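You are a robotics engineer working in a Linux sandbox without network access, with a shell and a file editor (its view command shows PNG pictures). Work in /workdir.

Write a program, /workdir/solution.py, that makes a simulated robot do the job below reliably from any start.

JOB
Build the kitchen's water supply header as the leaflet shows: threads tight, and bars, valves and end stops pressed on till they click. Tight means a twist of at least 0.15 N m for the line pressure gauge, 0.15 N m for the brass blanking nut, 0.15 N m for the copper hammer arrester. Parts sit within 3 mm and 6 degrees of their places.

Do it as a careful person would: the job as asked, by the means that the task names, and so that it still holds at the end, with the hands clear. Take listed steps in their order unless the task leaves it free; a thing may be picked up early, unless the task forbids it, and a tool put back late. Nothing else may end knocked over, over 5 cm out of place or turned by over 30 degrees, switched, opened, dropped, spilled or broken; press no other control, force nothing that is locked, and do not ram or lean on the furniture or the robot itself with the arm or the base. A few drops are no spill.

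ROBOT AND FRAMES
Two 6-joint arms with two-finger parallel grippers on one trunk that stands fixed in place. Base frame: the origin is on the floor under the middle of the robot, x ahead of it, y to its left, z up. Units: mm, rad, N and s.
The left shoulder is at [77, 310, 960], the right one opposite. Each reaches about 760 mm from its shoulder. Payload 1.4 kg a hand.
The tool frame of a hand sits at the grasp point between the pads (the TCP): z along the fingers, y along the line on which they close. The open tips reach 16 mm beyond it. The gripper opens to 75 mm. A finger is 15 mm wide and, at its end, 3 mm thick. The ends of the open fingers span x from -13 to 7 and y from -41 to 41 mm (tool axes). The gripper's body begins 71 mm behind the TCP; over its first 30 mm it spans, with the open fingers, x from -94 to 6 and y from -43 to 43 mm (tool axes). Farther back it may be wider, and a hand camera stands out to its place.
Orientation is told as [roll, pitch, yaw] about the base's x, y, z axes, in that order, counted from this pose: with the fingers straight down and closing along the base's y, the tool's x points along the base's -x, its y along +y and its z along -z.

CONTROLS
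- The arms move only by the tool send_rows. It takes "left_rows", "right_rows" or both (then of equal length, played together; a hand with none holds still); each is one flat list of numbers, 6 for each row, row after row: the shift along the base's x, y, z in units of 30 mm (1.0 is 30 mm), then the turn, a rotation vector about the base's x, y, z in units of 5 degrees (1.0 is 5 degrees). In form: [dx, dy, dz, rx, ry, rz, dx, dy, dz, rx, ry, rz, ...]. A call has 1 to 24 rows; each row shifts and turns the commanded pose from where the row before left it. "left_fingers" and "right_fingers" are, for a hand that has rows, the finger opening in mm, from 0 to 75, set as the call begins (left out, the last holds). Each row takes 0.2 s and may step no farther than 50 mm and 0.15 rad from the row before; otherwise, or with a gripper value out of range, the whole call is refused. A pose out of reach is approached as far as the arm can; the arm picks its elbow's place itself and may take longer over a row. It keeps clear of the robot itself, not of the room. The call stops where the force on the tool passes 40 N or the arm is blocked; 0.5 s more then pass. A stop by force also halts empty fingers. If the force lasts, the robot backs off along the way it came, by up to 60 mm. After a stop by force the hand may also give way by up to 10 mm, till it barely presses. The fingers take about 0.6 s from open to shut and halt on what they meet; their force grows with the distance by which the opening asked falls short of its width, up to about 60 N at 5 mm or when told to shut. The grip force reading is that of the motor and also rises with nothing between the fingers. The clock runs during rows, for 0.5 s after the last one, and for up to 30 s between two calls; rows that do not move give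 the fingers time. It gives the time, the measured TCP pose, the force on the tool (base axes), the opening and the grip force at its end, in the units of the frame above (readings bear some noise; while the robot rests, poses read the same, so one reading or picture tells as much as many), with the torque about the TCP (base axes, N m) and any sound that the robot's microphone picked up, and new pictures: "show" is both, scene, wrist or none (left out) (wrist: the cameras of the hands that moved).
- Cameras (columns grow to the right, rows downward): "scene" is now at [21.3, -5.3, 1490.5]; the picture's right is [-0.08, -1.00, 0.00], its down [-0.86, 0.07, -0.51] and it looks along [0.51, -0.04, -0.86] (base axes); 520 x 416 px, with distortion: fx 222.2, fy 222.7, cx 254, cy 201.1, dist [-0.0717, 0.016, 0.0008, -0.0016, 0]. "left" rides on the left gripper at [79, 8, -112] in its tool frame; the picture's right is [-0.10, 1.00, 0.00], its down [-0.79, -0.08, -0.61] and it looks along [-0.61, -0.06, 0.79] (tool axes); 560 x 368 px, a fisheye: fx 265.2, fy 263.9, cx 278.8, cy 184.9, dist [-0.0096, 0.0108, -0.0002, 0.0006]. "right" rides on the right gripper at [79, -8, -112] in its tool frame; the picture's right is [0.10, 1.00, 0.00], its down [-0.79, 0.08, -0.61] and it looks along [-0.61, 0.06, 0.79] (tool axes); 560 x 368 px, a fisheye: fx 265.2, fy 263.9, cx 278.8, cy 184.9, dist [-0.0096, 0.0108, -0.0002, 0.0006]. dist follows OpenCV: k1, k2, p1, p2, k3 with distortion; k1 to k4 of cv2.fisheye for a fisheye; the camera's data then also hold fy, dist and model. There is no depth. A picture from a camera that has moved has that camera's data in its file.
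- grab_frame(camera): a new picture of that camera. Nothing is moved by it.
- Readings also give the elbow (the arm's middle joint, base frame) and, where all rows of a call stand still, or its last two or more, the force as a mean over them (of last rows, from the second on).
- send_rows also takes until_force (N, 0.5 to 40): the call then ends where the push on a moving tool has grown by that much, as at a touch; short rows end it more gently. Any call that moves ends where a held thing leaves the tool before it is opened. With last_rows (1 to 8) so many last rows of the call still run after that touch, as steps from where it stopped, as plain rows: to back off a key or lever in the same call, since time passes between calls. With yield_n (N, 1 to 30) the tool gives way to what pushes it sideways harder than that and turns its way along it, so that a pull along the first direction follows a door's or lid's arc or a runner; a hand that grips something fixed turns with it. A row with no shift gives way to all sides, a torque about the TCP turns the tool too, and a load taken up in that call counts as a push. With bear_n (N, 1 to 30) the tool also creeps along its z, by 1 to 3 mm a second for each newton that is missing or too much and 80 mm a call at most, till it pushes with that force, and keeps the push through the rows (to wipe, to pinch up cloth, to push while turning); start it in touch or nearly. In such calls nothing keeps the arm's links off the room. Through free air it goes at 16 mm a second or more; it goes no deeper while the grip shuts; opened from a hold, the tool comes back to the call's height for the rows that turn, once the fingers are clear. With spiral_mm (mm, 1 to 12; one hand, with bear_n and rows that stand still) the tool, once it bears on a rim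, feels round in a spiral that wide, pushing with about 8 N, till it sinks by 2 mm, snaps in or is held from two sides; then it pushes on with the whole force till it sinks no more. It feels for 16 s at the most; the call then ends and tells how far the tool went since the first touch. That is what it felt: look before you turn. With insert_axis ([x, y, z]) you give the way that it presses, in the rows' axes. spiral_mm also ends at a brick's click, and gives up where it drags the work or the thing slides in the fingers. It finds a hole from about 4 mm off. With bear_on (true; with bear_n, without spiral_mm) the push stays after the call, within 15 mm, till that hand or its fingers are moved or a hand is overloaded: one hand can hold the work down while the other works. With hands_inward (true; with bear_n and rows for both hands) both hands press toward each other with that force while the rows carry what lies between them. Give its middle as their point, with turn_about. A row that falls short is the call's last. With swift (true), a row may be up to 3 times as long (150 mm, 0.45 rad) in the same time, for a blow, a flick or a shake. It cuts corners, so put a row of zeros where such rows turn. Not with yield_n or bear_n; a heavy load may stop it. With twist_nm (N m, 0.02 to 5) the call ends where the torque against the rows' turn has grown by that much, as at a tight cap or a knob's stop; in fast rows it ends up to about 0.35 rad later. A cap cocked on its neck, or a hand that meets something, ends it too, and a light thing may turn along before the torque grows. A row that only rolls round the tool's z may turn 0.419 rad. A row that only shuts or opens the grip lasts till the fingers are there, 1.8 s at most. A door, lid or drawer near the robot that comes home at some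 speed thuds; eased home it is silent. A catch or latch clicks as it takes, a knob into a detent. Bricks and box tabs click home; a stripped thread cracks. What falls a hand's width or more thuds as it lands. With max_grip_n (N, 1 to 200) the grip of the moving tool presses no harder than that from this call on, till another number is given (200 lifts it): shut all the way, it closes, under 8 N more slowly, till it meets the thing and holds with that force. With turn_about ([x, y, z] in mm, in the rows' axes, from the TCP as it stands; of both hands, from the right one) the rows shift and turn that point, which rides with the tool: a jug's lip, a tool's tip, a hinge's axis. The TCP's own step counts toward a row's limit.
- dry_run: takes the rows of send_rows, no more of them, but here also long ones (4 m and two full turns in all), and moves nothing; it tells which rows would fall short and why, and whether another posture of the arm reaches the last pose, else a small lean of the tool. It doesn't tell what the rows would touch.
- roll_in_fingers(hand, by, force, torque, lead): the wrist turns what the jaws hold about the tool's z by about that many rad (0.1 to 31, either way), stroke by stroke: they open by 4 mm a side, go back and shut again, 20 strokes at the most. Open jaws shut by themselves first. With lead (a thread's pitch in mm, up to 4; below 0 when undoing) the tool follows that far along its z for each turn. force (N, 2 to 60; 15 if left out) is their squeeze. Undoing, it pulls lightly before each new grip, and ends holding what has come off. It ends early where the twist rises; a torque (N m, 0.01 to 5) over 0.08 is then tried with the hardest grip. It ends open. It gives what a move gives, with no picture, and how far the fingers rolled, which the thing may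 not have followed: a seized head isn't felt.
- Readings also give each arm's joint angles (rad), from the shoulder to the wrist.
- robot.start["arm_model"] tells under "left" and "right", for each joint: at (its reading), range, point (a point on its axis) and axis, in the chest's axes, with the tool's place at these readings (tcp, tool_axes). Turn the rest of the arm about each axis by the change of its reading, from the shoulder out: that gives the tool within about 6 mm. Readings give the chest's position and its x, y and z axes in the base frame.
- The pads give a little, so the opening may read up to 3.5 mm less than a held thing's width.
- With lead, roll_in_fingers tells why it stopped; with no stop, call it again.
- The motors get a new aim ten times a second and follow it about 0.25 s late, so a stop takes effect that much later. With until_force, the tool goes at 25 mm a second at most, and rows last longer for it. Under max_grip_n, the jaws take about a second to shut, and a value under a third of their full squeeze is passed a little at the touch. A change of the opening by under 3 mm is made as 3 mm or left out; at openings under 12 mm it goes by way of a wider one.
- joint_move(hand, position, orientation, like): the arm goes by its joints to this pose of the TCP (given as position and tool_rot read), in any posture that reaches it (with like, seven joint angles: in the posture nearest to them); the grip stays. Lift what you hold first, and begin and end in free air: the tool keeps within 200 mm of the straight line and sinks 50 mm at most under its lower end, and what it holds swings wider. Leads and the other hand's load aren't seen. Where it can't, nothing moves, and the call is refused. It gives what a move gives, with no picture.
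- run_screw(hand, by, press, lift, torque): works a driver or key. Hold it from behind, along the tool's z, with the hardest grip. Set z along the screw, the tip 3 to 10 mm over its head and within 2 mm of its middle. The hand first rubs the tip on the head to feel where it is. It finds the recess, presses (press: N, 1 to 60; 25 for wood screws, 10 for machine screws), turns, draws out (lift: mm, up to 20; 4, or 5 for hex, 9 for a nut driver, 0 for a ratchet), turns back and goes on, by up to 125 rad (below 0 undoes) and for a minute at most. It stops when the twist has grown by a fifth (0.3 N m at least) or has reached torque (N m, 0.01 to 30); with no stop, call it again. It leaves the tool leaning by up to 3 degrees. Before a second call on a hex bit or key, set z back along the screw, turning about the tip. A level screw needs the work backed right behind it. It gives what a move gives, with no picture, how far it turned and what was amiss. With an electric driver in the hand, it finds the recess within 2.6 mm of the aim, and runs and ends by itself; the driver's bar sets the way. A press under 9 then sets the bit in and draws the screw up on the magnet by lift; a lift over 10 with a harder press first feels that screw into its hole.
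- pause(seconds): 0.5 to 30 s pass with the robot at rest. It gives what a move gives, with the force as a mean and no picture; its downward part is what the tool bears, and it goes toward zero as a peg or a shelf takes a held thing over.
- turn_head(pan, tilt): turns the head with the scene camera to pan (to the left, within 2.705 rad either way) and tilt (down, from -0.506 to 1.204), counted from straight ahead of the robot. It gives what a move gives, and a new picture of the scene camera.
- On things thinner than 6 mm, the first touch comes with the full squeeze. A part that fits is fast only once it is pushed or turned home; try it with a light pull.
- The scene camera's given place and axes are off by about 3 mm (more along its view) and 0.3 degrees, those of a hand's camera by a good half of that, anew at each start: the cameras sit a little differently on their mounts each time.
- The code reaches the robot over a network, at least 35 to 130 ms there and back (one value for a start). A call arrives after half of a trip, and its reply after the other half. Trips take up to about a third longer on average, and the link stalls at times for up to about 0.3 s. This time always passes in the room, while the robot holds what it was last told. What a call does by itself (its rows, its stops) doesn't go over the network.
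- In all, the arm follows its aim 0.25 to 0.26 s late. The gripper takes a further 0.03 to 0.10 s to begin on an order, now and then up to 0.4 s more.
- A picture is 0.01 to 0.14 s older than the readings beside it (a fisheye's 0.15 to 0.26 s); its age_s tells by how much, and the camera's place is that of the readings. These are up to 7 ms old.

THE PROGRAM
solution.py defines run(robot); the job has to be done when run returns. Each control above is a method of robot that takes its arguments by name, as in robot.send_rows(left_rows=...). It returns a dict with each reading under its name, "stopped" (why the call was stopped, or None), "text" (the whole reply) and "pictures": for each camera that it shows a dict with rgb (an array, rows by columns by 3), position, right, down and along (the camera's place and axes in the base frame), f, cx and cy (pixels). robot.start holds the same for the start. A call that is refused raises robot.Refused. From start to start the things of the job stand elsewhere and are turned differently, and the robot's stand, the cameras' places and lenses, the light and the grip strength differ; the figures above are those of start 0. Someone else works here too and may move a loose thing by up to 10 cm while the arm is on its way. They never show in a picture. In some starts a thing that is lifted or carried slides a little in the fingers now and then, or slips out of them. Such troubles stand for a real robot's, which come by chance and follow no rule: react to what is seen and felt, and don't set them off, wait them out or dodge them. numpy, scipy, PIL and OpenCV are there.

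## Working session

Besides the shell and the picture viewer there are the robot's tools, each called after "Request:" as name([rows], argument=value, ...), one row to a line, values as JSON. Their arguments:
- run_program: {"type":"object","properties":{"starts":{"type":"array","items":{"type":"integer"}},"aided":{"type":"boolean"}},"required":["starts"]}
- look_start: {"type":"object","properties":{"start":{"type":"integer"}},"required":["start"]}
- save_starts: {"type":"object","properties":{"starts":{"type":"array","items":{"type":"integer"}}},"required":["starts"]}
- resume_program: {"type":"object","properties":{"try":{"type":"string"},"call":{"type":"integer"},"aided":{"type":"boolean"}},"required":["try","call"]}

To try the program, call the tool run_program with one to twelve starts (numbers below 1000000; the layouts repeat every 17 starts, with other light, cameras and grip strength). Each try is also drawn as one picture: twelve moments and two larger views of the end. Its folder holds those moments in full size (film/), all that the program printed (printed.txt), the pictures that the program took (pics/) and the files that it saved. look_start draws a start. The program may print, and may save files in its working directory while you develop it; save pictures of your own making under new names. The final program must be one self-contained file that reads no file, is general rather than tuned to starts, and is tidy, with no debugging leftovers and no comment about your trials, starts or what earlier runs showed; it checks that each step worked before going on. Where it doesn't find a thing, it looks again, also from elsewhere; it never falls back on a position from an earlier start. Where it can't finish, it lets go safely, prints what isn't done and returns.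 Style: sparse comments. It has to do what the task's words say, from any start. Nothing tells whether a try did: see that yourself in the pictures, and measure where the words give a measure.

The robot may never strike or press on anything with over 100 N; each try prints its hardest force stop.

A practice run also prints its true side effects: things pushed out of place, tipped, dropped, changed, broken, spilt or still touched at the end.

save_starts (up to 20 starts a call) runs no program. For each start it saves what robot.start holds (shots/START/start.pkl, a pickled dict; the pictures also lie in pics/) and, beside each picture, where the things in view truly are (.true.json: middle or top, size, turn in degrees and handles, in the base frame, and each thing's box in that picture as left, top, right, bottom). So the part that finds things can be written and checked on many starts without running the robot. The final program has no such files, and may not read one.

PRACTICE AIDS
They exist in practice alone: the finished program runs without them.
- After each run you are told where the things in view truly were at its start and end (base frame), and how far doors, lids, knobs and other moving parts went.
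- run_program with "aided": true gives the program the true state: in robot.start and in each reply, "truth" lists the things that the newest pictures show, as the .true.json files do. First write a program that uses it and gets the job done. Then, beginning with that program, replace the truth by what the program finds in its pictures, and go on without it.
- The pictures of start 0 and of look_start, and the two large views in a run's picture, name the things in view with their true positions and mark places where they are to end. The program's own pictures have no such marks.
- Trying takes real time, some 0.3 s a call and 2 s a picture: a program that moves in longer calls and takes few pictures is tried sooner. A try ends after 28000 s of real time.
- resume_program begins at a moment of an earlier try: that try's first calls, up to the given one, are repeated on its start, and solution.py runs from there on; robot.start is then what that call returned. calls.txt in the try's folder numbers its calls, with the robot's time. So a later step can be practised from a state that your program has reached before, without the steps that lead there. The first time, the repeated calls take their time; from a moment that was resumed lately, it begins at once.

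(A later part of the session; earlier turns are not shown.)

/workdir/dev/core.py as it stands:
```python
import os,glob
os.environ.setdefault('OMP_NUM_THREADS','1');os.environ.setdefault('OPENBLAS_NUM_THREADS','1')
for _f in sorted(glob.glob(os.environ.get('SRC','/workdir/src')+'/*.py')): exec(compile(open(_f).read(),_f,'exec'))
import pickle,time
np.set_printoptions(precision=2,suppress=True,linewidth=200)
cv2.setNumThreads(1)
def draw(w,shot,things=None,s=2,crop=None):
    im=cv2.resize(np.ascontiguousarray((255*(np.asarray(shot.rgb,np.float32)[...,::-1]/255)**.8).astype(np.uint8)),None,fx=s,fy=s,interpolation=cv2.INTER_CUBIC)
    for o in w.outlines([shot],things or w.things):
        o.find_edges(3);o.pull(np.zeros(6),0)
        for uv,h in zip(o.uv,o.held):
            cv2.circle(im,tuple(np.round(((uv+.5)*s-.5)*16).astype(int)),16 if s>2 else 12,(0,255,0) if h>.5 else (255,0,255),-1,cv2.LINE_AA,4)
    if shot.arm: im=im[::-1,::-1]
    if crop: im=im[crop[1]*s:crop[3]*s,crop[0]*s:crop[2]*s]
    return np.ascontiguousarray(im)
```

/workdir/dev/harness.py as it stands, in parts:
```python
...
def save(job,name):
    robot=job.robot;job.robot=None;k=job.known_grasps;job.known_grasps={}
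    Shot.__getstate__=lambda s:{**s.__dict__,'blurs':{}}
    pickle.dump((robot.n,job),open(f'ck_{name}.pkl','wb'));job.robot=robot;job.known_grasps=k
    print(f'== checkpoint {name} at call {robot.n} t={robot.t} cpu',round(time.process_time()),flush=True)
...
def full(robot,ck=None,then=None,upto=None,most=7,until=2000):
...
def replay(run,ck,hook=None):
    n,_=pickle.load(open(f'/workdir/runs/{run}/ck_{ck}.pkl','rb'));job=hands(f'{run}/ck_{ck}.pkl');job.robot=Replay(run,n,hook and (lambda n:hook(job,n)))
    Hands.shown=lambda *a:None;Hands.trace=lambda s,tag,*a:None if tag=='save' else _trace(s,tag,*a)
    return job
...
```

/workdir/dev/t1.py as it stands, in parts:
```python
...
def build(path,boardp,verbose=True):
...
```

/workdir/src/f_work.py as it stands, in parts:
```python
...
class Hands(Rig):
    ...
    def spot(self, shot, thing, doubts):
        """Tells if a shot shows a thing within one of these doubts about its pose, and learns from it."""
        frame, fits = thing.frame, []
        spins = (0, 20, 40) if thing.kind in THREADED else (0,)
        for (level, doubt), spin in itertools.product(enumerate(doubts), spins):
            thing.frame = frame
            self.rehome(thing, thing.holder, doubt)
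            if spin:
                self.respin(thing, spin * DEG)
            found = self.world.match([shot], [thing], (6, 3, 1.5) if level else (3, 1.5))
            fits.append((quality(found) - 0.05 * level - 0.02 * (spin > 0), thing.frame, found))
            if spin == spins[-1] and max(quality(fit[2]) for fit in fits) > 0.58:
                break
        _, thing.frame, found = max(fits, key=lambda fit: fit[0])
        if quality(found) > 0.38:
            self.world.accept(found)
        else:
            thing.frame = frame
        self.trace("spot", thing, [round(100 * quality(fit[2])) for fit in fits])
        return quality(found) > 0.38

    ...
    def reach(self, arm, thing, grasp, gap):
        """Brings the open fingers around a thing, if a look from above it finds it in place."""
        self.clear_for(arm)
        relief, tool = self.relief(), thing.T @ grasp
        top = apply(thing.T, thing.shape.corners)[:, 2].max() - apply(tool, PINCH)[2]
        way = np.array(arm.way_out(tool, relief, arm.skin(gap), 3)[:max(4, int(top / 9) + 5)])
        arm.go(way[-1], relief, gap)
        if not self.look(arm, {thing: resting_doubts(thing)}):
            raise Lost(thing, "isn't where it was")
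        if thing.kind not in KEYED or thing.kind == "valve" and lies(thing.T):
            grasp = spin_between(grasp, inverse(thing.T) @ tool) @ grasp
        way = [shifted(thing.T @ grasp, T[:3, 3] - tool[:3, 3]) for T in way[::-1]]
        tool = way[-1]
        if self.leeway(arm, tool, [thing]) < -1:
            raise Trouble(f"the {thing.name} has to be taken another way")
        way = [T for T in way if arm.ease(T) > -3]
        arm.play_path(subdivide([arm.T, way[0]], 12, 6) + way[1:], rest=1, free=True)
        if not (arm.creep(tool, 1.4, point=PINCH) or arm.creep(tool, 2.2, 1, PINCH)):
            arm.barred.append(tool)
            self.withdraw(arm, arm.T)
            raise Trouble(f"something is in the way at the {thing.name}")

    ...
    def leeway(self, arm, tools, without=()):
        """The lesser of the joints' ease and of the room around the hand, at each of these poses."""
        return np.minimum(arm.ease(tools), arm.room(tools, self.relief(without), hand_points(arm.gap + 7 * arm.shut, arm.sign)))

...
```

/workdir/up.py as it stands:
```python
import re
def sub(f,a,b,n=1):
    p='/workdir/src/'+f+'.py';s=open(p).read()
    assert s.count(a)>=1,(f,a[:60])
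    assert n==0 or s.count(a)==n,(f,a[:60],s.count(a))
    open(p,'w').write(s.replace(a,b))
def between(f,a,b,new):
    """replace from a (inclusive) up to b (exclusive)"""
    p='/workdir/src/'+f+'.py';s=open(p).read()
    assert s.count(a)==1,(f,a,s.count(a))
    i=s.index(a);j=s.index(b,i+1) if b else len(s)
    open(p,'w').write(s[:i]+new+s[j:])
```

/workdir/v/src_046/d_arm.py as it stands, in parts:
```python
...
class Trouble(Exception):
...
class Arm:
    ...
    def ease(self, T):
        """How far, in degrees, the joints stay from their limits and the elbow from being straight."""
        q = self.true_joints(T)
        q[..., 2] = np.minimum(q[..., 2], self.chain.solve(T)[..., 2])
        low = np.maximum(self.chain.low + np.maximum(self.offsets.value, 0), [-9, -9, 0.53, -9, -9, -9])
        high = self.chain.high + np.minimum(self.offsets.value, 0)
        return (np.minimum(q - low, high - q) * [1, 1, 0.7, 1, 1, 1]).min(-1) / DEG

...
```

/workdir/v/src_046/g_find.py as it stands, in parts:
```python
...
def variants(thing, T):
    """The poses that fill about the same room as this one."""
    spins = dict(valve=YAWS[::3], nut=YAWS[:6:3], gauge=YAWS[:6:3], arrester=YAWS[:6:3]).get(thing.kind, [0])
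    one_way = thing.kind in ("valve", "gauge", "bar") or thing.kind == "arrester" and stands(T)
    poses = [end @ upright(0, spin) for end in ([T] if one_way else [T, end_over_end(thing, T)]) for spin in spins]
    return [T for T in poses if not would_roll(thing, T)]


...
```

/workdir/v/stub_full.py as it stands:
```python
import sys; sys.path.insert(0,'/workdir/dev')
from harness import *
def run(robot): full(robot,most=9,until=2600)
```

View /workdir/v/a.png

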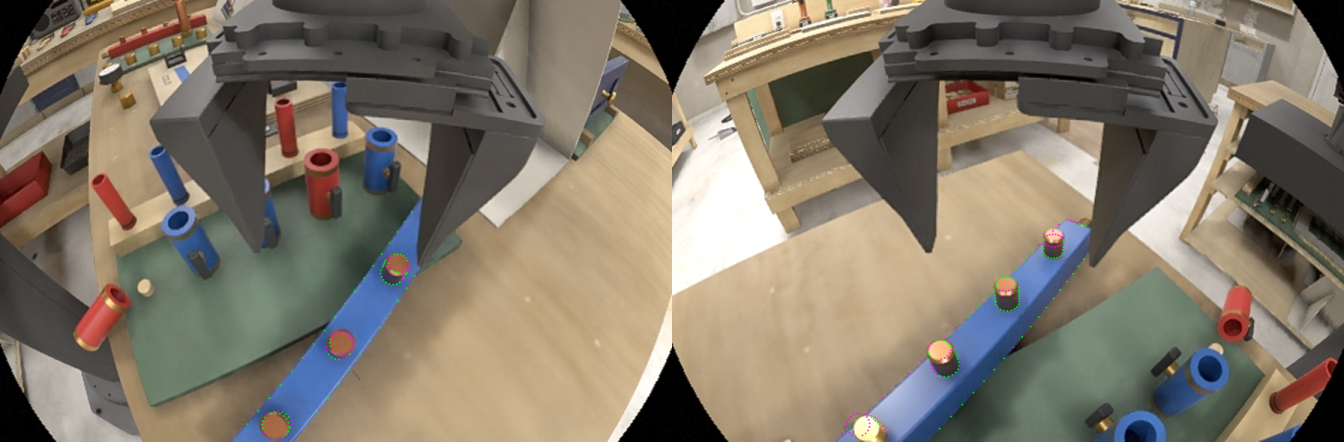

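```bash
cd /workdir; cat > /tmp/u2.py <<'E'
from up import *
sub('f_work','''        spins = (0, 20, 40) if thing.kind in THREADED else (0,)
''','''        spins = (0, 20, 40) if thing.kind in THREADED else (0, 180) if thing.kind == "bar" and not thing.holder else (0,)
''')
sub('f_work','''0.05 * level - 0.02 * (spin > 0), thing.frame''','''0.05 * level - 0.02 * (spin > 0) - 0.03 * (spin > 90), thing.frame''')
sub('f_work','''        tool = way[-1]
        if self.leeway(arm, tool, [thing]) < -1:
            raise Trouble(f"the {thing.name} has to be taken another way")
        way = [T for T in way if arm.ease(T) > -3]
''','''        if self.leeway(arm, way[-1], [thing]) < -1 or norm((way[-1] - tool)[:3, 3]) > 45:
            raise Trouble(f"the {thing.name} has to be taken another way")
        tool, way = way[-1], [T for T in way if arm.ease(T) > -3]
''')
sub('g_find','''spins = dict(valve=YAWS[::3],''','''spins = dict(bar=YAWS[::18], valve=YAWS[::3],''')
E
PYTHONPATH=. python3 /tmp/u2.py; grep "checkpoint" runs/046_start210/log.txt; cat > solution.py <<'E'
import sys; sys.path.insert(0,'/workdir/dev')
from harness import *
def run(robot): full(robot,'046_start210/ck_00.pkl',upto=1,most=9,until=2600)
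E
grep -v " turn \| screw \| press " runs/046_start213/log.txt | sed -n '/#465/,$p' | cut -c1-170 | grep -v " lever \|^[a-z]" | head -64
```

```text
== checkpoint stock at call 65 t=132.2 cpu 36
== checkpoint 00 at call 96 t=178.1 cpu 39
  #465 stopped in row 4 (left hand): the held thing left the tool; the commanded pose is now the measured one []
!! #465 t=802.1 Stopped('stopped in row 4 (left hand): the held thing left the tool; the commanded pose is now the measured one')
!! #466 t=802.9 Lost("the red valve isn't in the fingers")
  #474 t=822.0 examine red valve [444.1 -85.  792.2] [ 0. -0.  1.] 1 23 -12 0 False
  #478 t=832.6 examine red valve [448.3 -99.5 739.1] [-0.  0.  1.] 6 71 82 0 False
LEG red valve left True 0.5 h [ 0.  0. 40.] from (-13, 45) to (-10, 44) [638.9  82.6 793.6] [ 0. -0.  1.]
  #481 look red valve q [67] [448.1 -99.1 739.3] [ -0.4   0.1 177.7] err [ 1.   1.9 -0.7] tilt 0
  #487 look red valve q [64] [636.8  81.4 822.4] [  2.3  -1.4 179.1] inhand [ 0.6 -0.5 39.6] (171, 46) err [ 0.7  3.  -0.6] tilt 1
  #493 t=863.0 lower red valve 0 [0. 0. 0.] [ 0.   0.2 11.1 -0.1  0.4  0.3]
  #494 look red valve q [64] [638.6  82.8 804.7] [  -1.8    0.1 -179.8] inhand [ 0.7 -0.5 39.6] (171, 46) err [ 0.4  2.8 -0.3] tilt 1
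  #494 t=863.0 lower red valve 0 [0. 0. 0.] [-0.2  0.2 11.1 -0.1  0.3  0.2]
  #499  ['heard: snap']
  #503 look red valve q [71] [638.6  82.5 793.9] [  -0.4   -0.6 -179.6] err [ 0.8  2.7 -0.1] tilt 0
  #503 t=876.4 check red valve [0.3 0.2 0.3] [0.6 0.6 0.3]
== checkpoint 04 at call 503 t=876.4 cpu 57
LEG red valve right False 2.7 h [ 0.  0. 40.] from (45, 25) to (-30, 25) [398.9 -67.4 739.6] [0. 0. 1.]
  #506 look red valve q [74] [ 572.4 -271.6  749.1] [  0.    0.4 -94.7] err [ 2.5  2.2 -0.9] tilt 0
  #512 look red valve q [66] [398.8 -68.  752.4] [  -0.1   -2.9 -171.1] inhand [-0.8  0.2 37.9] (141, 24) err [ 0.7  3.  -0.6] tilt 2
  #518 look red valve q [73] [397.7 -67.9 739.5] [  -0.2   -0.3 -170.7] err [ 0.6  3.3 -0.5] tilt 0
LEG red valve left True 0.4 h [ 0.  0. 40.] from (-11, 40) to (-20, 39) [638.8 142.7 793.8] [ 0. -0.  1.]
  #521 look red valve q [76] [397.8 -67.8 739.3] [  -0.3   -0.  -170.2] err [ 0.8  3.2 -0.7] tilt 0
  #525 stopped in row 8 (left hand): the held thing left the tool; the commanded pose is now the measured one []
!! #525 t=922.0 Stopped('stopped in row 8 (left hand): the held thing left the tool; the commanded pose is now the measured one')
!! #526 t=922.9 Lost("the red valve isn't in the fingers")
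  #532 t=931.0 examine red valve [492.6  -3.5 827. ] [ 0. -0.  1.] 1 11 -39 0 False
  #539 t=948.8 examine red valve [439.9  13.  751.7] [-0.1  1.  -0. ] 5 69 86 0 False
LEG red valve right False 5.8 h [-1.4 -3.8 54.1] from (95, 37, 3) to (150, -52) [398.9  12.6 739.6] [0. 0. 1.]
  #542 look red valve q [72] [435.3  71.6 751.6] [  12.   117.3 -115.2] err [1.4 3.7 0.4] tilt 90
  #548 look red valve q [64] [395.3  13.1 749.6] [  -1.3    2.1 -100.2] inhand [-1.  -3.9 54.3] (-110, -54) err [1.3 1.8 0.6] tilt 178
  #554 look red valve q [73] [399.7  14.5 739.5] [ -0.3   0.6 -95.7] err [ 1.   2.3 -0.5] tilt 180
LEG red valve left True 0.7 h [ 0.  0. 46.] from (44, 40) to (-40, 39) [638.8 142.7 793.8] [ 0. -0.  1.]
  #558 look red valve q [74] [400.   14.3 739.6] [ -0.    0.1 -97.2] err [ 1.   2.2 -0.4] tilt 180
  #564 look red valve q [64] [637.1 143.  819.1] [  2.2  -0.8 176.7] inhand [ 0.4 -0.5 44.7] (143, 40) err [-0.1  2.7 -0.9] tilt 178
  #568 t=1018.6 lower red valve 0 [0. 0. 0.] [-2.1  1.6  8.3  0.4  0.6  0.1]
  #569 look red valve q [67] [638.1 143.2 802.2] [  -0.1   -0.5 -179.4] inhand [ 0.5 -0.7 44.8] (143, 38) err [ 0.2  3.3 -0.8] tilt 179
  #569 t=1018.6 lower red valve 0 [0. 0. 0.] [-0.7  0.5  8.4 -0.5 -0.8  0.5]
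  #577 look red valve q [75] [638.6 142.7 793.3] [  -0.4   -0.1 -179.8] err [ 0.8  2.8 -0.7] tilt 180
  #577 t=1030.0 check red valve [ 0.2 -0.1 -0.5] [0.2 0.6 0.2]
!! #577 t=1030.0 Trouble("the red valve hasn't clicked")
LEG red valve left False 13.7 h [ 0.5  2.8 -0.8] from (-80, 75) to (60, -15, 10) [413.4 197.8 752.6] [-0.5 -0.9  0. ]
  #579 look red valve q [65] [639.3 143.6 851.8] [  -5.4 -179.5    0. ] err [ 1.1  3.6 -0.2] tilt 180
!! #579 t=1039.7 Trouble('the red valve has to be taken another way')
LEG red valve left False 15.0 h [ 0.  0. 15.] from (-13, 37) to (-90, 38) [398.9 132.7 797.6] [ 0. -0. -1.]
  #582 look red valve q [72] [638.9 142.9 851.5] [ -1.6 179.9   0.5] err [ 1.   3.  -0.5] tilt 180
  #589 look red valve q [63] [398.4 132.5 813.3] [-114.4 -138.9    0.5] inhand [ 0.4  0.2 16.7] (11, -143) err [ 1.2  2.5 -0.7] tilt 179
  #595 look red valve q [71] [397.4 133.6 797.7] [115.4 138.   -0.2] err [ 1.4  2.6 -0.3] tilt 180
LEG red valve right False 14.6 h [-0.7 -1.9 -1.5] from (30, 60) to (150, -30) [373.8 -52.9 752.6] [ 0.9 -0.5  0. ]
  #598 look red valve q [59] [396.6 132.8 797.8] [-117.2 -136.5   -0.7] err [ 0.7  2.1 -0.2] tilt 180
  #604 look red valve q [64] [374.2 -54.2 767.8] [-30.5  96.5 -73. ] inhand [-0.4 -1.4 -1.5] (-114, -122) err [4.1 5.7 1.9] tilt 90
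  #610 look red valve q [57, 58] [375.5 -52.5 752.9] [-37.   95.2 -77.6] err [3.6 5.3 1.1] tilt 90
LEG red valve right False 9.6 h [-0.4 -2.4 59.2] from (-30, -24, 8) to (-20, 68) [438.9  52.7 739.6] [0. 0. 1.]
  #613 look red valve q [58, 62] [375.7 -53.  750.5] [-36.7  92.3 -80.1] err [3.8 4.7 0.2] tilt 90
  #619 look red valve q [66] [436.9  51.8 751.6] [  -3.2    0.5 -104.6] inhand [-0.2 -3.  60.5] (85, 69) err [ 2.2  2.6 -0.4] tilt 3
  #625 look red valve q [62] [440.   53.5 739.4] [   0.9   -0.4 -102.5] err [ 1.5  2.3 -0.6] tilt 0
LEG red valve left True 0.5 h [ 0.  0. 40.] from (47, 41) to (-30, 39) [638.8 142.7 793.7] [ 0. -0.  1.]
  #628 look red valve q [76] [439.2  52.9 739.4] [  0.3   0.  -99.1] err [ 1.1  1.7 -0.6] tilt 0
  #633 look red valve q [67] [638.1 145.5 821.5] [  2.6   0.  178.8] inhand [-0.4  0.2 38.8] (152, 40) err [ 0.2  3.5 -0.5] tilt 2
  #636 t=1161.5 lower red valve 0 [0. 0. 0.] [-0.6 -0.5 10.9  0.4  0.3  0.2]
  #637 look red valve q [67] [638.4 143.1 804.7] [  -1.4    0.9 -179.5] inhand [-0.3  0.3 38.8] (151, 40) err [ 0.   3.8 -0.3] tilt 1
  #637 t=1161.5 lower red valve 0 [0. 0. 0.] [-0.4  0.4 11.   0.4  0.   0.4]
  #641  ['heard: snap']
  #645 look red valve q [74] [638.4 142.8 793.8] [  2.1  -0.6 178.9] err [ 0.2  2.6 -0.2] tilt 1
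  #645 t=1173.2 check red valve [ 0.4 -0.1  0. ] [-0.2 -0.5 -1.1]
== checkpoint 05 at call 645 t=1173.2 cpu 115
```

Request:
resume_program(try="046_start210", call=96, aided=true)

```text
start 210: the program ran to its end; ended at 247 s after 43 calls; force stops 0; side effects: none; picture: runs/047_start210/film.png
truly, at the start (base frame, mm): red test pipe middle [412.0, -253.0, 787.0], turned -94.0 degrees; red test pipe middle [579.0, -264.0, 787.0], turned -94.0 degrees; blue test pipe middle [468.0, -256.0, 787.0], turned -94.0 degrees; blue test pipe middle [635.0, -268.0, 787.0], turned -94.0 degrees; blue test pipe middle [524.0, -260.0, 787.0], turned -94.0 degrees; red header bar middle [524.0, 406.0, 773.0], turned -6.0 degrees; red push-fit valve middle [357.0, -318.0, 754.0], turned 144.0 degrees; brass end stop middle [399.0, 276.0, 763.0], turned -96.0 degrees; red push-fit valve middle [575.0, -336.0, 779.0], turned -4.0 degrees; brass end stop middle [566.0, 259.0, 763.0], turned -96.0 degrees; blue header bar middle [531.0, -436.0, 771.0], turned 19.0 degrees; blue push-fit valve middle [463.0, -328.0, 779.0], turned -4.0 degrees; brass end stop middle [455.0, 270.0, 763.0], turned -96.0 degrees; blue push-fit valve middle [630.0, -339.0, 779.0], turned -4.0 degrees; brass end stop middle [622.0, 253.0, 763.0], turned -96.0 degrees; blue push-fit valve middle [519.0, -332.0, 779.0], turned -4.0 degrees
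truly, at the end (base frame, mm): red test pipe middle [412.0, -253.0, 787.0], turned -94.0 degrees; red test pipe middle [579.0, -264.0, 787.0], turned -94.0 degrees; blue test pipe middle [635.0, -268.0, 787.0], turned -94.0 degrees; blue test pipe middle [524.0, -260.0, 787.0], turned -94.0 degrees; red header bar middle [638.0, 11.0, 789.0], turned -90.0 degrees; red push-fit valve middle [357.0, -318.0, 754.0], turned 143.0 degrees; brass end stop middle [399.0, 276.0, 763.0], turned -96.0 degrees; red push-fit valve middle [575.0, -336.0, 779.0], turned -4.0 degrees; brass end stop middle [566.0, 259.0, 763.0], turned -96.0 degrees; blue header bar middle [538.0, 11.0, 789.0], turned -90.0 degrees; brass end stop middle [455.0, 270.0, 763.0], turned -96.0 degrees; blue push-fit valve middle [630.0, -339.0, 779.0], turned -4.0 degrees; brass end stop middle [622.0, 253.0, 763.0], turned -96.0 degrees; brass end stop middle [510.0, 264.0, 763.0], turned -96.0 degrees; line pressure gauge middle [411.0, 177.0, 764.0], turned 7.0 degrees; brass blanking nut middle [431.0, 70.0, 751.0], turned -55.0 degrees
#99 the blue bar has to be taken another way
DONE 2 of 20 t 246.9 cpu 5 real 61 MB 304
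```

```bash
cd /workdir/dev; cat mkck.py; cat > mkck2.py <<'E'
from harness import *
run,ck,N=sys.argv[1],sys.argv[2],int(sys.argv[3])
job=replay(run,ck);Hands.trace=lambda *a:None
rec=Job.recover
def recover(s,e,*a):
    rec(s,e,*a)
    if s.robot.n>=N:
        os.chdir('/workdir/v');save(s,f"{run.split('start')[1]}_{s.robot.n}");sys.exit()
Job.recover=recover
job.build()
E
SRC=/workdir/v/src_046 python3 mkck2.py 046_start210 00 124 | tail -1; grep checkpoint ../runs/046_start213/log.txt | tail -1; cat > ../solution.py <<'E'
import sys; sys.path.insert(0,'/workdir/dev')
from harness import *
def run(robot): full(robot,'/workdir/v/ck_210_124.pkl',upto=1,most=9,until=2600)
E
```

```text
from harness import *
run,ck,N=sys.argv[1],sys.argv[2],int(sys.argv[3])
job=replay(run,ck);find=Job.find;Hands.trace=lambda *a:None
def f(s,t,*a,**k):
    if s.robot.n>=N:
        s.lost=t;os.chdir('/workdir/v');save(s,run[9:]+'_%d'%s.robot.n);sys.exit()
    find(s,t,*a,**k)
Job.find=f;job.build()
== checkpoint 210_124 at call 124 t=219.8 cpu 3
== checkpoint 08 at call 726 t=1311.2 cpu 127
```

Request:
resume_program(try="046_start210", call=124, aided=true)

```text
start 210: the program ran to its end; ended at 287 s after 46 calls; force stops 0; side effects: none; picture: runs/048_start210/film.png
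truly, at the start (base frame, mm): red test pipe middle [412.0, -253.0, 787.0], turned -94.0 degrees; red test pipe middle [579.0, -264.0, 787.0], turned -94.0 degrees; blue test pipe middle [468.0, -256.0, 787.0], turned -94.0 degrees; blue test pipe middle [635.0, -268.0, 787.0], turned -94.0 degrees; blue test pipe middle [524.0, -260.0, 787.0], turned -94.0 degrees; red header bar middle [524.0, 406.0, 773.0], turned -6.0 degrees; red push-fit valve middle [357.0, -318.0, 754.0], turned 144.0 degrees; brass end stop middle [399.0, 276.0, 763.0], turned -96.0 degrees; red push-fit valve middle [575.0, -336.0, 779.0], turned -4.0 degrees; brass end stop middle [566.0, 259.0, 763.0], turned -96.0 degrees; blue header bar middle [531.0, -436.0, 771.0], turned 19.0 degrees; blue push-fit valve middle [463.0, -328.0, 779.0], turned -4.0 degrees; brass end stop middle [455.0, 270.0, 763.0], turned -96.0 degrees; blue push-fit valve middle [630.0, -339.0, 779.0], turned -4.0 degrees; brass end stop middle [622.0, 253.0, 763.0], turned -96.0 degrees; blue push-fit valve middle [519.0, -332.0, 779.0], turned -4.0 degrees
truly, at the end (base frame, mm): red test pipe middle [412.0, -253.0, 787.0], turned -94.0 degrees; red test pipe middle [579.0, -264.0, 787.0], turned -94.0 degrees; blue test pipe middle [635.0, -268.0, 787.0], turned -94.0 degrees; blue test pipe middle [524.0, -260.0, 787.0], turned -94.0 degrees; red header bar middle [638.0, 11.0, 789.0], turned -90.0 degrees; red push-fit valve middle [357.0, -318.0, 754.0], turned 143.0 degrees; brass end stop middle [399.0, 276.0, 763.0], turned -96.0 degrees; red push-fit valve middle [575.0, -336.0, 779.0], turned -4.0 degrees; brass end stop middle [566.0, 259.0, 763.0], turned -96.0 degrees; blue header bar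 middle [538.0, 11.0, 789.0], turned -90.0 degrees; brass end stop middle [455.0, 270.0, 763.0], turned -96.0 degrees; blue push-fit valve middle [630.0, -339.0, 779.0], turned -4.0 degrees; brass end stop middle [622.0, 253.0, 763.0], turned -96.0 degrees; brass end stop middle [510.0, 264.0, 763.0], turned -96.0 degrees; line pressure gauge middle [411.0, 177.0, 764.0], turned 7.0 degrees; brass blanking nut middle [431.0, 70.0, 751.0], turned -55.0 degrees
#126 the blue bar has to be taken another way
DONE 2 of 20 t 287.1 cpu 5 real 58 MB 382
```

```bash
cd /workdir; cat > solution.py <<'E'
import sys; sys.path.insert(0,'/workdir/dev')
from harness import *
def run(robot): full(robot,'046_start213/ck_08.pkl',most=20,until=3600)
E
```

```text
(no output)
```

Request:
resume_program(try="046_start213", call=726, aided=true)

```text
start 213: the program ran to its end; ended at 1910 s after 368 calls; force stops 0; side effects: none; picture: runs/049_start213/film.png
truly, at the start (base frame, mm): red test pipe middle [410.0, -193.0, 787.0], turned -95.0 degrees; red test pipe middle [577.0, -208.0, 787.0], turned -95.0 degrees; blue test pipe middle [466.0, -198.0, 787.0], turned -95.0 degrees; blue test pipe middle [633.0, -213.0, 787.0], turned -95.0 degrees; blue test pipe middle [521.0, -203.0, 787.0], turned -95.0 degrees; red header bar middle [522.0, 412.0, 773.0], turned -2.0 degrees; red push-fit valve middle [403.0, -264.0, 779.0], turned -5.0 degrees; brass end stop middle [407.0, 274.0, 763.0], turned -92.0 degrees; red push-fit valve middle [570.0, -280.0, 779.0], turned -5.0 degrees; brass end stop middle [575.0, 269.0, 763.0], turned -92.0 degrees; blue header bar middle [508.0, -340.0, 773.0], turned -5.0 degrees; blue push-fit valve middle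 [459.0, -270.0, 779.0], turned -5.0 degrees; brass end stop middle [463.0, 272.0, 763.0], turned -92.0 degrees; blue push-fit valve middle [626.0, -285.0, 779.0], turned -5.0 degrees; brass end stop middle [687.0, 263.0, 752.0], turned 94.0 degrees; blue push-fit valve middle [515.0, -275.0, 779.0], turned -5.0 degrees
truly, at the end (base frame, mm): red test pipe middle [638.0, 79.0, 868.0], turned -63.0 degrees; red test pipe middle [639.0, 140.0, 868.0], turned -70.0 degrees; blue test pipe middle [538.0, 79.0, 868.0], turned -123.0 degrees; blue test pipe middle [538.0, 140.0, 868.0], turned -83.0 degrees; blue test pipe middle [538.0, 19.0, 868.0], turned -116.0 degrees; red header bar middle [638.0, 61.0, 789.0], turned -90.0 degrees; red push-fit valve middle [632.0, 80.0, 823.0], turned -89.0 degrees; brass end stop middle [538.0, 19.0, 900.0], turned -61.0 degrees; red push-fit valve middle [632.0, 140.0, 823.0], turned -90.0 degrees; brass end stop middle [638.0, 79.0, 900.0], turned -140.0 degrees; blue header bar middle [538.0, 61.0, 789.0], turned -90.0 degrees; blue push-fit valve middle [532.0, 20.0, 823.0], turned -91.0 degrees; brass end stop middle [537.0, 79.0, 900.0], turned -60.0 degrees; blue push-fit valve middle [532.0, 140.0, 823.0], turned -90.0 degrees; brass end stop middle [538.0, 140.0, 900.0], turned 176.0 degrees; blue push-fit valve middle [532.0, 80.0, 823.0], turned -91.0 degrees
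#732 stopped in row 3 (left hand): the held thing left the tool; the commanded pose is now the 
#733 the arrester isn't in the fingers
DONE 20 of 20 t 1910.2 cpu 32 real 604 MB 229
```

```bash
cd /workdir; rm -rf v/src_050; cp -r src v/src_050; cat > solution.py <<'E'
import sys; sys.path.insert(0,'/workdir/dev')
from harness import *
def run(robot): full(robot,most=18,until=2900)
E
cp solution.py v/stub_full.py
```

```text
(no output)
```

Request:
run_program(starts=[217,225,226,227,230,233,235,244], aided=true)

```text
start 217: the program ran to its end; ended at 1443 s after 881 calls; force stops 0; side effects: none; picture: runs/050_start217/film.png
truly, at the start (base frame, mm): red test pipe middle [369.0, -191.0, 787.0], turned -89.0 degrees; red test pipe middle [537.0, -189.0, 787.0], turned -89.0 degrees; blue test pipe middle [425.0, -190.0, 787.0], turned -89.0 degrees; blue test pipe middle [593.0, -188.0, 787.0], turned -89.0 degrees; blue test pipe middle [481.0, -190.0, 787.0], turned -89.0 degrees; red header bar middle [483.0, 411.0, 773.0], turned 6.0 degrees; red push-fit valve middle [369.0, -263.0, 779.0], turned 1.0 degrees; brass end stop middle [386.0, 259.0, 763.0], turned -84.0 degrees; red push-fit valve middle [537.0, -261.0, 779.0], turned 1.0 degrees; brass end stop middle [554.0, 275.0, 763.0], turned -84.0 degrees; blue header bar middle [481.0, -328.0, 773.0], turned 1.0 degrees; blue push-fit valve middle [425.0, -262.0, 779.0], turned 1.0 degrees; brass end stop middle [442.0, 264.0, 763.0], turned -84.0 degrees; blue push-fit valve middle [593.0, -260.0, 779.0], turned 1.0 degrees; brass end stop middle [609.0, 280.0, 763.0], turned -84.0 degrees; blue push-fit valve middle [481.0, -262.0, 779.0], turned 1.0 degrees
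truly, at the end (base frame, mm): red test pipe middle [588.0, 80.0, 868.0], turned -59.0 degrees; red test pipe middle [588.0, 140.0, 868.0], turned -148.0 degrees; blue test pipe middle [488.0, 80.0, 868.0], turned -6.0 degrees; blue test pipe middle [487.0, 139.0, 868.0], turned -78.0 degrees; blue test pipe middle [488.0, 19.0, 868.0], turned -19.0 degrees; red header bar middle [588.0, 61.0, 789.0], turned -90.0 degrees; red push-fit valve middle [582.0, 140.0, 823.0], turned -91.0 degrees; brass end stop middle [488.0, 19.0, 900.0], turned -180.0 degrees; red push-fit valve middle [582.0, 80.0, 823.0], turned -90.0 degrees; brass end stop middle [588.0, 80.0, 900.0], turned -110.0 degrees; blue header bar middle [488.0, 61.0, 789.0], turned -90.0 degrees; blue push-fit valve middle [482.0, 20.0, 823.0], turned -90.0 degrees; brass end stop middle [488.0, 80.0, 900.0], turned -36.0 degrees; blue push-fit valve middle [481.0, 140.0, 823.0], turned -90.0 degrees; brass end stop middle [486.0, 139.0, 900.0], turned -107.0 degrees; blue push-fit valve middle [482.0, 80.0, 823.0], turned -90.0 degrees
DONE 20 of 20 t 1443.3 cpu 83 real 1482 MB 409

start 225: the program ran to its end; ended at 1487 s after 904 calls; force stops 0; side effects: none; picture: runs/050_start225/film.png
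truly, at the start (base frame, mm): red test pipe middle [368.0, -292.0, 787.0], turned -87.0 degrees; red test pipe middle [536.0, -283.0, 787.0], turned -87.0 degrees; blue test pipe middle [424.0, -289.0, 787.0], turned -87.0 degrees; blue test pipe middle [592.0, -280.0, 787.0], turned -87.0 degrees; blue test pipe middle [480.0, -286.0, 787.0], turned -87.0 degrees; red header bar middle [479.0, 325.0, 773.0], turned 0.0 degrees; red push-fit valve middle [354.0, -351.0, 763.0], turned -177.0 degrees; brass end stop middle [330.0, 136.0, 753.0], turned 56.0 degrees; red push-fit valve middle [540.0, -355.0, 779.0], turned 3.0 degrees; brass end stop middle [536.0, 183.0, 763.0], turned -90.0 degrees; blue header bar middle [487.0, -424.0, 773.0], turned 3.0 degrees; blue push-fit valve middle [428.0, -361.0, 779.0], turned 3.0 degrees; brass end stop middle [424.0, 183.0, 763.0], turned -90.0 degrees; blue push-fit valve middle [596.0, -352.0, 779.0], turned 3.0 degrees; brass end stop middle [592.0, 183.0, 763.0], turned -90.0 degrees; blue push-fit valve middle [484.0, -358.0, 779.0], turned 3.0 degrees
truly, at the end (base frame, mm): red test pipe middle [588.0, -21.0, 868.0], turned -126.0 degrees; red test pipe middle [588.0, 40.0, 868.0], turned -131.0 degrees; blue test pipe middle [488.0, -20.0, 868.0], turned -81.0 degrees; blue test pipe middle [488.0, 40.0, 868.0], turned -78.0 degrees; blue test pipe middle [488.0, -80.0, 868.0], turned -67.0 degrees; red header bar middle [588.0, -39.0, 789.0], turned -90.0 degrees; red push-fit valve middle [582.0, 40.0, 823.0], turned -91.0 degrees; brass end stop middle [488.0, -80.0, 900.0], turned 26.0 degrees; red push-fit valve middle [582.0, -20.0, 823.0], turned -89.0 degrees; brass end stop middle [588.0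, 40.0, 900.0], turned -161.0 degrees; blue header bar middle [488.0, -39.0, 789.0], turned -90.0 degrees; blue push-fit valve middle [482.0, -20.0, 823.0], turned -91.0 degrees; brass end stop middle [588.0, -21.0, 900.0], turned -115.0 degrees; blue push-fit valve middle [482.0, 40.0, 823.0], turned -90.0 degrees; brass end stop middle [488.0, 40.0, 900.0], turned -107.0 degrees; blue push-fit valve middle [482.0, -80.0, 823.0], turned -90.0 degrees
#510 the blue valve isn't home
DONE 20 of 20 t 1487.4 cpu 105 real 1529 MB 329

start 226: the program ran to its end; ended at 1489 s after 894 calls; force stops 0; side effects: none; picture: runs/050_start226/film.png
truly, at the start (base frame, mm): red test pipe middle [354.0, -190.0, 787.0], turned -85.0 degrees; red test pipe middle [522.0, -176.0, 787.0], turned -85.0 degrees; blue test pipe middle [410.0, -185.0, 787.0], turned -85.0 degrees; blue test pipe middle [577.0, -172.0, 787.0], turned -85.0 degrees; blue test pipe middle [466.0, -181.0, 787.0], turned -85.0 degrees; red header bar middle [494.0, 473.0, 773.0], turned 2.0 degrees; red push-fit valve middle [341.0, -249.0, 763.0], turned 163.0 degrees; brass end stop middle [387.0, 328.0, 763.0], turned -88.0 degrees; red push-fit valve middle [527.0, -248.0, 779.0], turned 5.0 degrees; brass end stop middle [555.0, 333.0, 763.0], turned -88.0 degrees; blue header bar middle [474.0, -358.0, 770.0], turned -10.0 degrees; blue push-fit valve middle [416.0, -257.0, 779.0], turned 5.0 degrees; brass end stop middle [443.0, 330.0, 763.0], turned -88.0 degrees; blue push-fit valve middle [583.0, -244.0, 779.0], turned 5.0 degrees; brass end stop middle [611.0, 334.0, 763.0], turned -88.0 degrees; blue push-fit valve middle [472.0, -253.0, 779.0], turned 5.0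 degrees
truly, at the end (base frame, mm): red test pipe middle [588.0, 130.0, 868.0], turned -70.0 degrees; red test pipe middle [588.0, 190.0, 868.0], turned -43.0 degrees; blue test pipe middle [488.0, 130.0, 868.0], turned -11.0 degrees; blue test pipe middle [488.0, 190.0, 868.0], turned -40.0 degrees; blue test pipe middle [488.0, 70.0, 868.0], turned -1.0 degrees; red header bar middle [588.0, 111.0, 789.0], turned -90.0 degrees; red push-fit valve middle [582.0, 190.0, 823.0], turned -90.0 degrees; brass end stop middle [488.0, 130.0, 900.0], turned 170.0 degrees; red push-fit valve middle [582.0, 130.0, 823.0], turned -90.0 degrees; brass end stop middle [588.0, 130.0, 900.0], turned -99.0 degrees; blue header bar middle [488.0, 111.0, 789.0], turned -90.0 degrees; blue push-fit valve middle [482.0, 70.0, 823.0], turned -90.0 degrees; brass end stop middle [488.0, 70.0, 900.0], turned -59.0 degrees; blue push-fit valve middle [482.0, 190.0, 823.0], turned -90.0 degrees; brass end stop middle [488.0, 190.0, 900.0], turned -109.0 degrees; blue push-fit valve middle [482.0, 130.0, 823.0], turned -90.0 degrees
DONE 20 of 20 t 1489.3 cpu 101 real 1452 MB 480

start 227: the program ran to its end; ended at 1527 s after 910 calls; force stops 0; side effects: none; picture: runs/050_start227/film.png
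truly, at the start (base frame, mm): red test pipe middle [412.0, -253.0, 787.0], turned -94.0 degrees; red test pipe middle [579.0, -264.0, 787.0], turned -94.0 degrees; blue test pipe middle [468.0, -256.0, 787.0], turned -94.0 degrees; blue test pipe middle [635.0, -268.0, 787.0], turned -94.0 degrees; blue test pipe middle [524.0, -260.0, 787.0], turned -94.0 degrees; red header bar middle [524.0, 406.0, 773.0], turned -6.0 degrees; red push-fit valve middle [357.0, -318.0, 754.0], turned 144.0 degrees; brass end stop middle [399.0, 276.0, 763.0], turned -96.0 degrees; red push-fit valve middle [575.0, -336.0, 779.0], turned -4.0 degrees; brass end stop middle [566.0, 259.0, 763.0], turned -96.0 degrees; blue header bar middle [531.0, -436.0, 771.0], turned 19.0 degrees; blue push-fit valve middle [463.0, -328.0, 779.0], turned -4.0 degrees; brass end stop middle [455.0, 270.0, 763.0], turned -96.0 degrees; blue push-fit valve middle [630.0, -339.0, 779.0], turned -4.0 degrees; brass end stop middle [622.0, 253.0, 763.0], turned -96.0 degrees; blue push-fit valve middle [519.0, -332.0, 779.0], turned -4.0 degrees
truly, at the end (base frame, mm): red test pipe middle [638.0, 30.0, 868.0], turned -65.0 degrees; red test pipe middle [638.0, 90.0, 868.0], turned -127.0 degrees; blue test pipe middle [538.0, 30.0, 868.0], turned -9.0 degrees; blue test pipe middle [538.0, 90.0, 868.0], turned -67.0 degrees; blue test pipe middle [538.0, -31.0, 868.0], turned -90.0 degrees; red header bar middle [638.0, 11.0, 789.0], turned -90.0 degrees; red push-fit valve middle [632.0, 90.0, 823.0], turned -91.0 degrees; brass end stop middle [538.0, 89.0, 900.0], turned -36.0 degrees; red push-fit valve middle [632.0, 30.0, 823.0], turned -91.0 degrees; brass end stop middle [638.0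, 90.0, 900.0], turned -66.0 degrees; blue header bar middle [538.0, 11.0, 789.0], turned -90.0 degrees; blue push-fit valve middle [532.0, 30.0, 823.0], turned -91.0 degrees; brass end stop middle [638.0, 30.0, 900.0], turned 147.0 degrees; blue push-fit valve middle [532.0, 90.0, 823.0], turned -88.0 degrees; brass end stop middle [538.0, -31.0, 900.0], turned -119.0 degrees; blue push-fit valve middle [532.0, -30.0, 823.0], turned -90.0 degrees
#877 stopped in row 8 (left hand): the held thing left the tool; the commanded pose is now the 
#878 the stop isn't in the fingers
DONE 20 of 20 t 1527.2 cpu 104 real 1539 MB 393

start 230: the program ran to its end; ended at 1651 s after 1034 calls; force stops 0; side effects: none; picture: runs/050_start230/film.png
truly, at the start (base frame, mm): red test pipe middle [410.0, -193.0, 787.0], turned -95.0 degrees; red test pipe middle [577.0, -208.0, 787.0], turned -95.0 degrees; blue test pipe middle [466.0, -198.0, 787.0], turned -95.0 degrees; blue test pipe middle [633.0, -213.0, 787.0], turned -95.0 degrees; blue test pipe middle [521.0, -203.0, 787.0], turned -95.0 degrees; red header bar middle [522.0, 412.0, 773.0], turned -2.0 degrees; red push-fit valve middle [403.0, -264.0, 779.0], turned -5.0 degrees; brass end stop middle [407.0, 274.0, 763.0], turned -92.0 degrees; red push-fit valve middle [570.0, -280.0, 779.0], turned -5.0 degrees; brass end stop middle [575.0, 269.0, 763.0], turned -92.0 degrees; blue header bar middle [508.0, -340.0, 773.0], turned -5.0 degrees; blue push-fit valve middle [459.0, -270.0, 779.0], turned -5.0 degrees; brass end stop middle [463.0, 272.0, 763.0], turned -92.0 degrees; blue push-fit valve middle [626.0, -285.0, 779.0], turned -5.0 degrees; brass end stop middle [687.0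, 263.0, 752.0], turned 94.0 degrees; blue push-fit valve middle [515.0, -275.0, 779.0], turned -5.0 degrees
truly, at the end (base frame, mm): red test pipe middle [638.0, 80.0, 868.0], turned -59.0 degrees; red test pipe middle [638.0, 140.0, 868.0], turned -72.0 degrees; blue test pipe middle [538.0, 80.0, 868.0], turned -122.0 degrees; blue test pipe middle [538.0, 139.0, 868.0], turned -68.0 degrees; blue test pipe middle [538.0, 20.0, 868.0], turned -109.0 degrees; red header bar middle [638.0, 61.0, 789.0], turned -90.0 degrees; red push-fit valve middle [632.0, 80.0, 823.0], turned -90.0 degrees; brass end stop middle [538.0, 20.0, 900.0], turned -67.0 degrees; red push-fit valve middle [632.0, 140.0, 823.0], turned -89.0 degrees; brass end stop middle [638.0, 80.0, 900.0], turned -150.0 degrees; blue header bar middle [538.0, 61.0, 789.0], turned -90.0 degrees; blue push-fit valve middle [532.0, 20.0, 823.0], turned -91.0 degrees; brass end stop middle [538.0, 80.0, 900.0], turned -58.0 degrees; blue push-fit valve middle [532.0, 140.0, 823.0], turned -90.0 degrees; brass end stop middle [538.0, 139.0, 900.0], turned 116.0 degrees; blue push-fit valve middle [532.0, 80.0, 823.0], turned -91.0 degrees
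#334 stopped in row 5 (left hand): the held thing left the tool; the commanded pose is now the 
#335 the gauge isn't in the fingers
#550 stopped in row 8 (right hand): the held thing left the tool; the commanded pose is now the
#551 the blue valve isn't in the fingers
DONE 20 of 20 t 1651.3 cpu 120 real 1591 MB 327

start 233: the program ran to its end; ended at 1631 s after 968 calls; force stops 1, the hardest at 40 N; side effects: none; picture: runs/050_start233/film.png
truly, at the start (base frame, mm): red test pipe middle [401.0, -225.0, 787.0], turned -87.0 degrees; red test pipe middle [569.0, -217.0, 787.0], turned -87.0 degrees; blue test pipe middle [457.0, -222.0, 787.0], turned -87.0 degrees; blue test pipe middle [624.0, -214.0, 787.0], turned -87.0 degrees; blue test pipe middle [513.0, -219.0, 787.0], turned -87.0 degrees; red header bar middle [514.0, 393.0, 773.0], turned 1.0 degrees; red push-fit valve middle [367.0, -293.0, 754.0], turned 177.0 degrees; brass end stop middle [407.0, 249.0, 763.0], turned -89.0 degrees; red push-fit valve middle [572.0, -288.0, 779.0], turned 3.0 degrees; brass end stop middle [575.0, 253.0, 763.0], turned -89.0 degrees; blue header bar middle [519.0, -357.0, 773.0], turned 3.0 degrees; blue push-fit valve middle [460.0, -294.0, 779.0], turned 3.0 degrees; brass end stop middle [463.0, 250.0, 763.0], turned -89.0 degrees; blue push-fit valve middle [647.0, -278.0, 763.0], turned -1.0 degrees; brass end stop middle [631.0, 254.0, 763.0], turned -89.0 degrees; blue push-fit valve middle [516.0, -291.0, 779.0], turned 3.0 degrees
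truly, at the end (base frame, mm): red test pipe middle [638.0, 30.0, 868.0], turned -62.0 degrees; red test pipe middle [638.0, 90.0, 868.0], turned -141.0 degrees; blue test pipe middle [538.0, 30.0, 868.0], turned -12.0 degrees; blue test pipe middle [538.0, 90.0, 868.0], turned -72.0 degrees; blue test pipe middle [538.0, -30.0, 868.0], turned -54.0 degrees; red header bar middle [638.0, 11.0, 789.0], turned -90.0 degrees; red push-fit valve middle [632.0, 90.0, 823.0], turned -90.0 degrees; brass end stop middle [638.0, 30.0, 900.0], turned -138.0 degrees; red push-fit valve middle [632.0, 30.0, 823.0], turned -89.0 degrees; brass end stop middle [538.0, -30.0, 900.0], turned -120.0 degrees; blue header bar middle [538.0, 11.0, 789.0], turned -90.0 degrees; blue push-fit valve middle [532.0, 30.0, 823.0], turned -91.0 degrees; brass end stop middle [538.0, 30.0, 900.0], turned -174.0 degrees; blue push-fit valve middle [532.0, 90.0, 823.0], turned -90.0 degrees; brass end stop middle [538.0, 90.0, 900.0], turned -100.0 degrees; blue push-fit valve middle [532.0, -30.0, 823.0], turned -91.0 degrees
#456 the red valve hasn't clicked
#875 the left arm can't reach [633.  87. 926.]
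DONE 20 of 20 t 1631.2 cpu 130 real 1619 MB 319

start 235: the program ran to its end; ended at 1748 s after 1022 calls; force stops 0; side effects: none; picture: runs/050_start235/film.png
truly, at the start (base frame, mm): red test pipe middle [412.0, -184.0, 787.0], turned -88.0 degrees; red test pipe middle [580.0, -179.0, 787.0], turned -88.0 degrees; blue test pipe middle [468.0, -183.0, 787.0], turned -88.0 degrees; blue test pipe middle [636.0, -177.0, 787.0], turned -88.0 degrees; blue test pipe middle [524.0, -181.0, 787.0], turned -88.0 degrees; red header bar middle [546.0, 444.0, 773.0], turned -2.0 degrees; red push-fit valve middle [369.0, -259.0, 755.0], turned -165.0 degrees; brass end stop middle [377.0, 310.0, 752.0], turned 84.0 degrees; red push-fit valve middle [582.0, -251.0, 779.0], turned 2.0 degrees; brass end stop middle [599.0, 300.0, 763.0], turned -92.0 degrees; blue header bar middle [528.0, -319.0, 773.0], turned 2.0 degrees; blue push-fit valve middle [470.0, -255.0, 779.0], turned 2.0 degrees; brass end stop middle [487.0, 304.0, 763.0], turned -92.0 degrees; blue push-fit valve middle [638.0, -249.0, 779.0], turned 2.0 degrees; brass end stop middle [655.0, 298.0, 763.0], turned -92.0 degrees; blue push-fit valve middle [526.0, -253.0, 779.0], turned 2.0 degrees
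truly, at the end (base frame, mm): red test pipe middle [638.0, 80.0, 868.0], turned -60.0 degrees; red test pipe middle [638.0, 140.0, 868.0], turned -57.0 degrees; blue test pipe middle [538.0, 80.0, 868.0], turned -14.0 degrees; blue test pipe middle [538.0, 140.0, 868.0], turned -101.0 degrees; blue test pipe middle [538.0, 20.0, 868.0], turned -39.0 degrees; red header bar middle [638.0, 61.0, 789.0], turned -90.0 degrees; red push-fit valve middle [632.0, 140.0, 823.0], turned -90.0 degrees; brass end stop middle [538.0, 140.0, 900.0], turned -163.0 degrees; red push-fit valve middle [632.0, 80.0, 823.0], turned -89.0 degrees; brass end stop middle [638.0, 80.0, 900.0], turned -151.0 degrees; blue header bar middle [538.0, 61.0, 789.0], turned -90.0 degrees; blue push-fit valve middle [532.0, 20.0, 823.0], turned -90.0 degrees; brass end stop middle [638.0, 140.0, 900.0], turned -159.0 degrees; blue push-fit valve middle [532.0, 140.0, 823.0], turned -89.0 degrees; brass end stop middle [538.0, 20.0, 900.0], turned -120.0 degrees; blue push-fit valve middle [532.0, 80.0, 823.0], turned -90.0 degrees
#525 the red valve hasn't clicked
#527 the red valve has to be taken another way
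#685 the arrester sits badly in the fingers
DONE 20 of 20 t 1748.4 cpu 132 real 1693 MB 379

start 244: the program ran to its end; ended at 1491 s after 899 calls; force stops 0; side effects: none; picture: runs/050_start244/film.png
truly, at the start (base frame, mm): red test pipe middle [412.0, -253.0, 787.0], turned -94.0 degrees; red test pipe middle [579.0, -264.0, 787.0], turned -94.0 degrees; blue test pipe middle [468.0, -256.0, 787.0], turned -94.0 degrees; blue test pipe middle [635.0, -268.0, 787.0], turned -94.0 degrees; blue test pipe middle [524.0, -260.0, 787.0], turned -94.0 degrees; red header bar middle [524.0, 406.0, 773.0], turned -6.0 degrees; red push-fit valve middle [357.0, -318.0, 754.0], turned 144.0 degrees; brass end stop middle [399.0, 276.0, 763.0], turned -96.0 degrees; red push-fit valve middle [575.0, -336.0, 779.0], turned -4.0 degrees; brass end stop middle [566.0, 259.0, 763.0], turned -96.0 degrees; blue header bar middle [531.0, -436.0, 771.0], turned 19.0 degrees; blue push-fit valve middle [463.0, -328.0, 779.0], turned -4.0 degrees; brass end stop middle [455.0, 270.0, 763.0], turned -96.0 degrees; blue push-fit valve middle [630.0, -339.0, 779.0], turned -4.0 degrees; brass end stop middle [622.0, 253.0, 763.0], turned -96.0 degrees; blue push-fit valve middle [519.0, -332.0, 779.0], turned -4.0 degrees
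truly, at the end (base frame, mm): red test pipe middle [638.0, 30.0, 868.0], turned -54.0 degrees; red test pipe middle [638.0, 90.0, 868.0], turned -132.0 degrees; blue test pipe middle [538.0, 29.0, 868.0], turned -10.0 degrees; blue test pipe middle [539.0, 90.0, 868.0], turned -68.0 degrees; blue test pipe middle [538.0, -31.0, 868.0], turned -96.0 degrees; red header bar middle [638.0, 11.0, 789.0], turned -90.0 degrees; red push-fit valve middle [632.0, 90.0, 823.0], turned -89.0 degrees; brass end stop middle [539.0, 90.0, 900.0], turned -38.0 degrees; red push-fit valve middle [632.0, 30.0, 823.0], turned -89.0 degrees; brass end stop middle [638.0, 30.0, 900.0], turned -75.0 degrees; blue header bar middle [538.0, 11.0, 789.0], turned -90.0 degrees; blue push-fit valve middle [532.0, 30.0, 823.0], turned -90.0 degrees; brass end stop middle [538.0, -31.0, 900.0], turned 172.0 degrees; blue push-fit valve middle [532.0, 90.0, 823.0], turned -89.0 degrees; brass end stop middle [638.0, 90.0, 900.0], turned -95.0 degrees; blue push-fit valve middle [532.0, -30.0, 823.0], turned -90.0 degrees
DONE 20 of 20 t 1491.3 cpu 100 real 1524 MB 383
```

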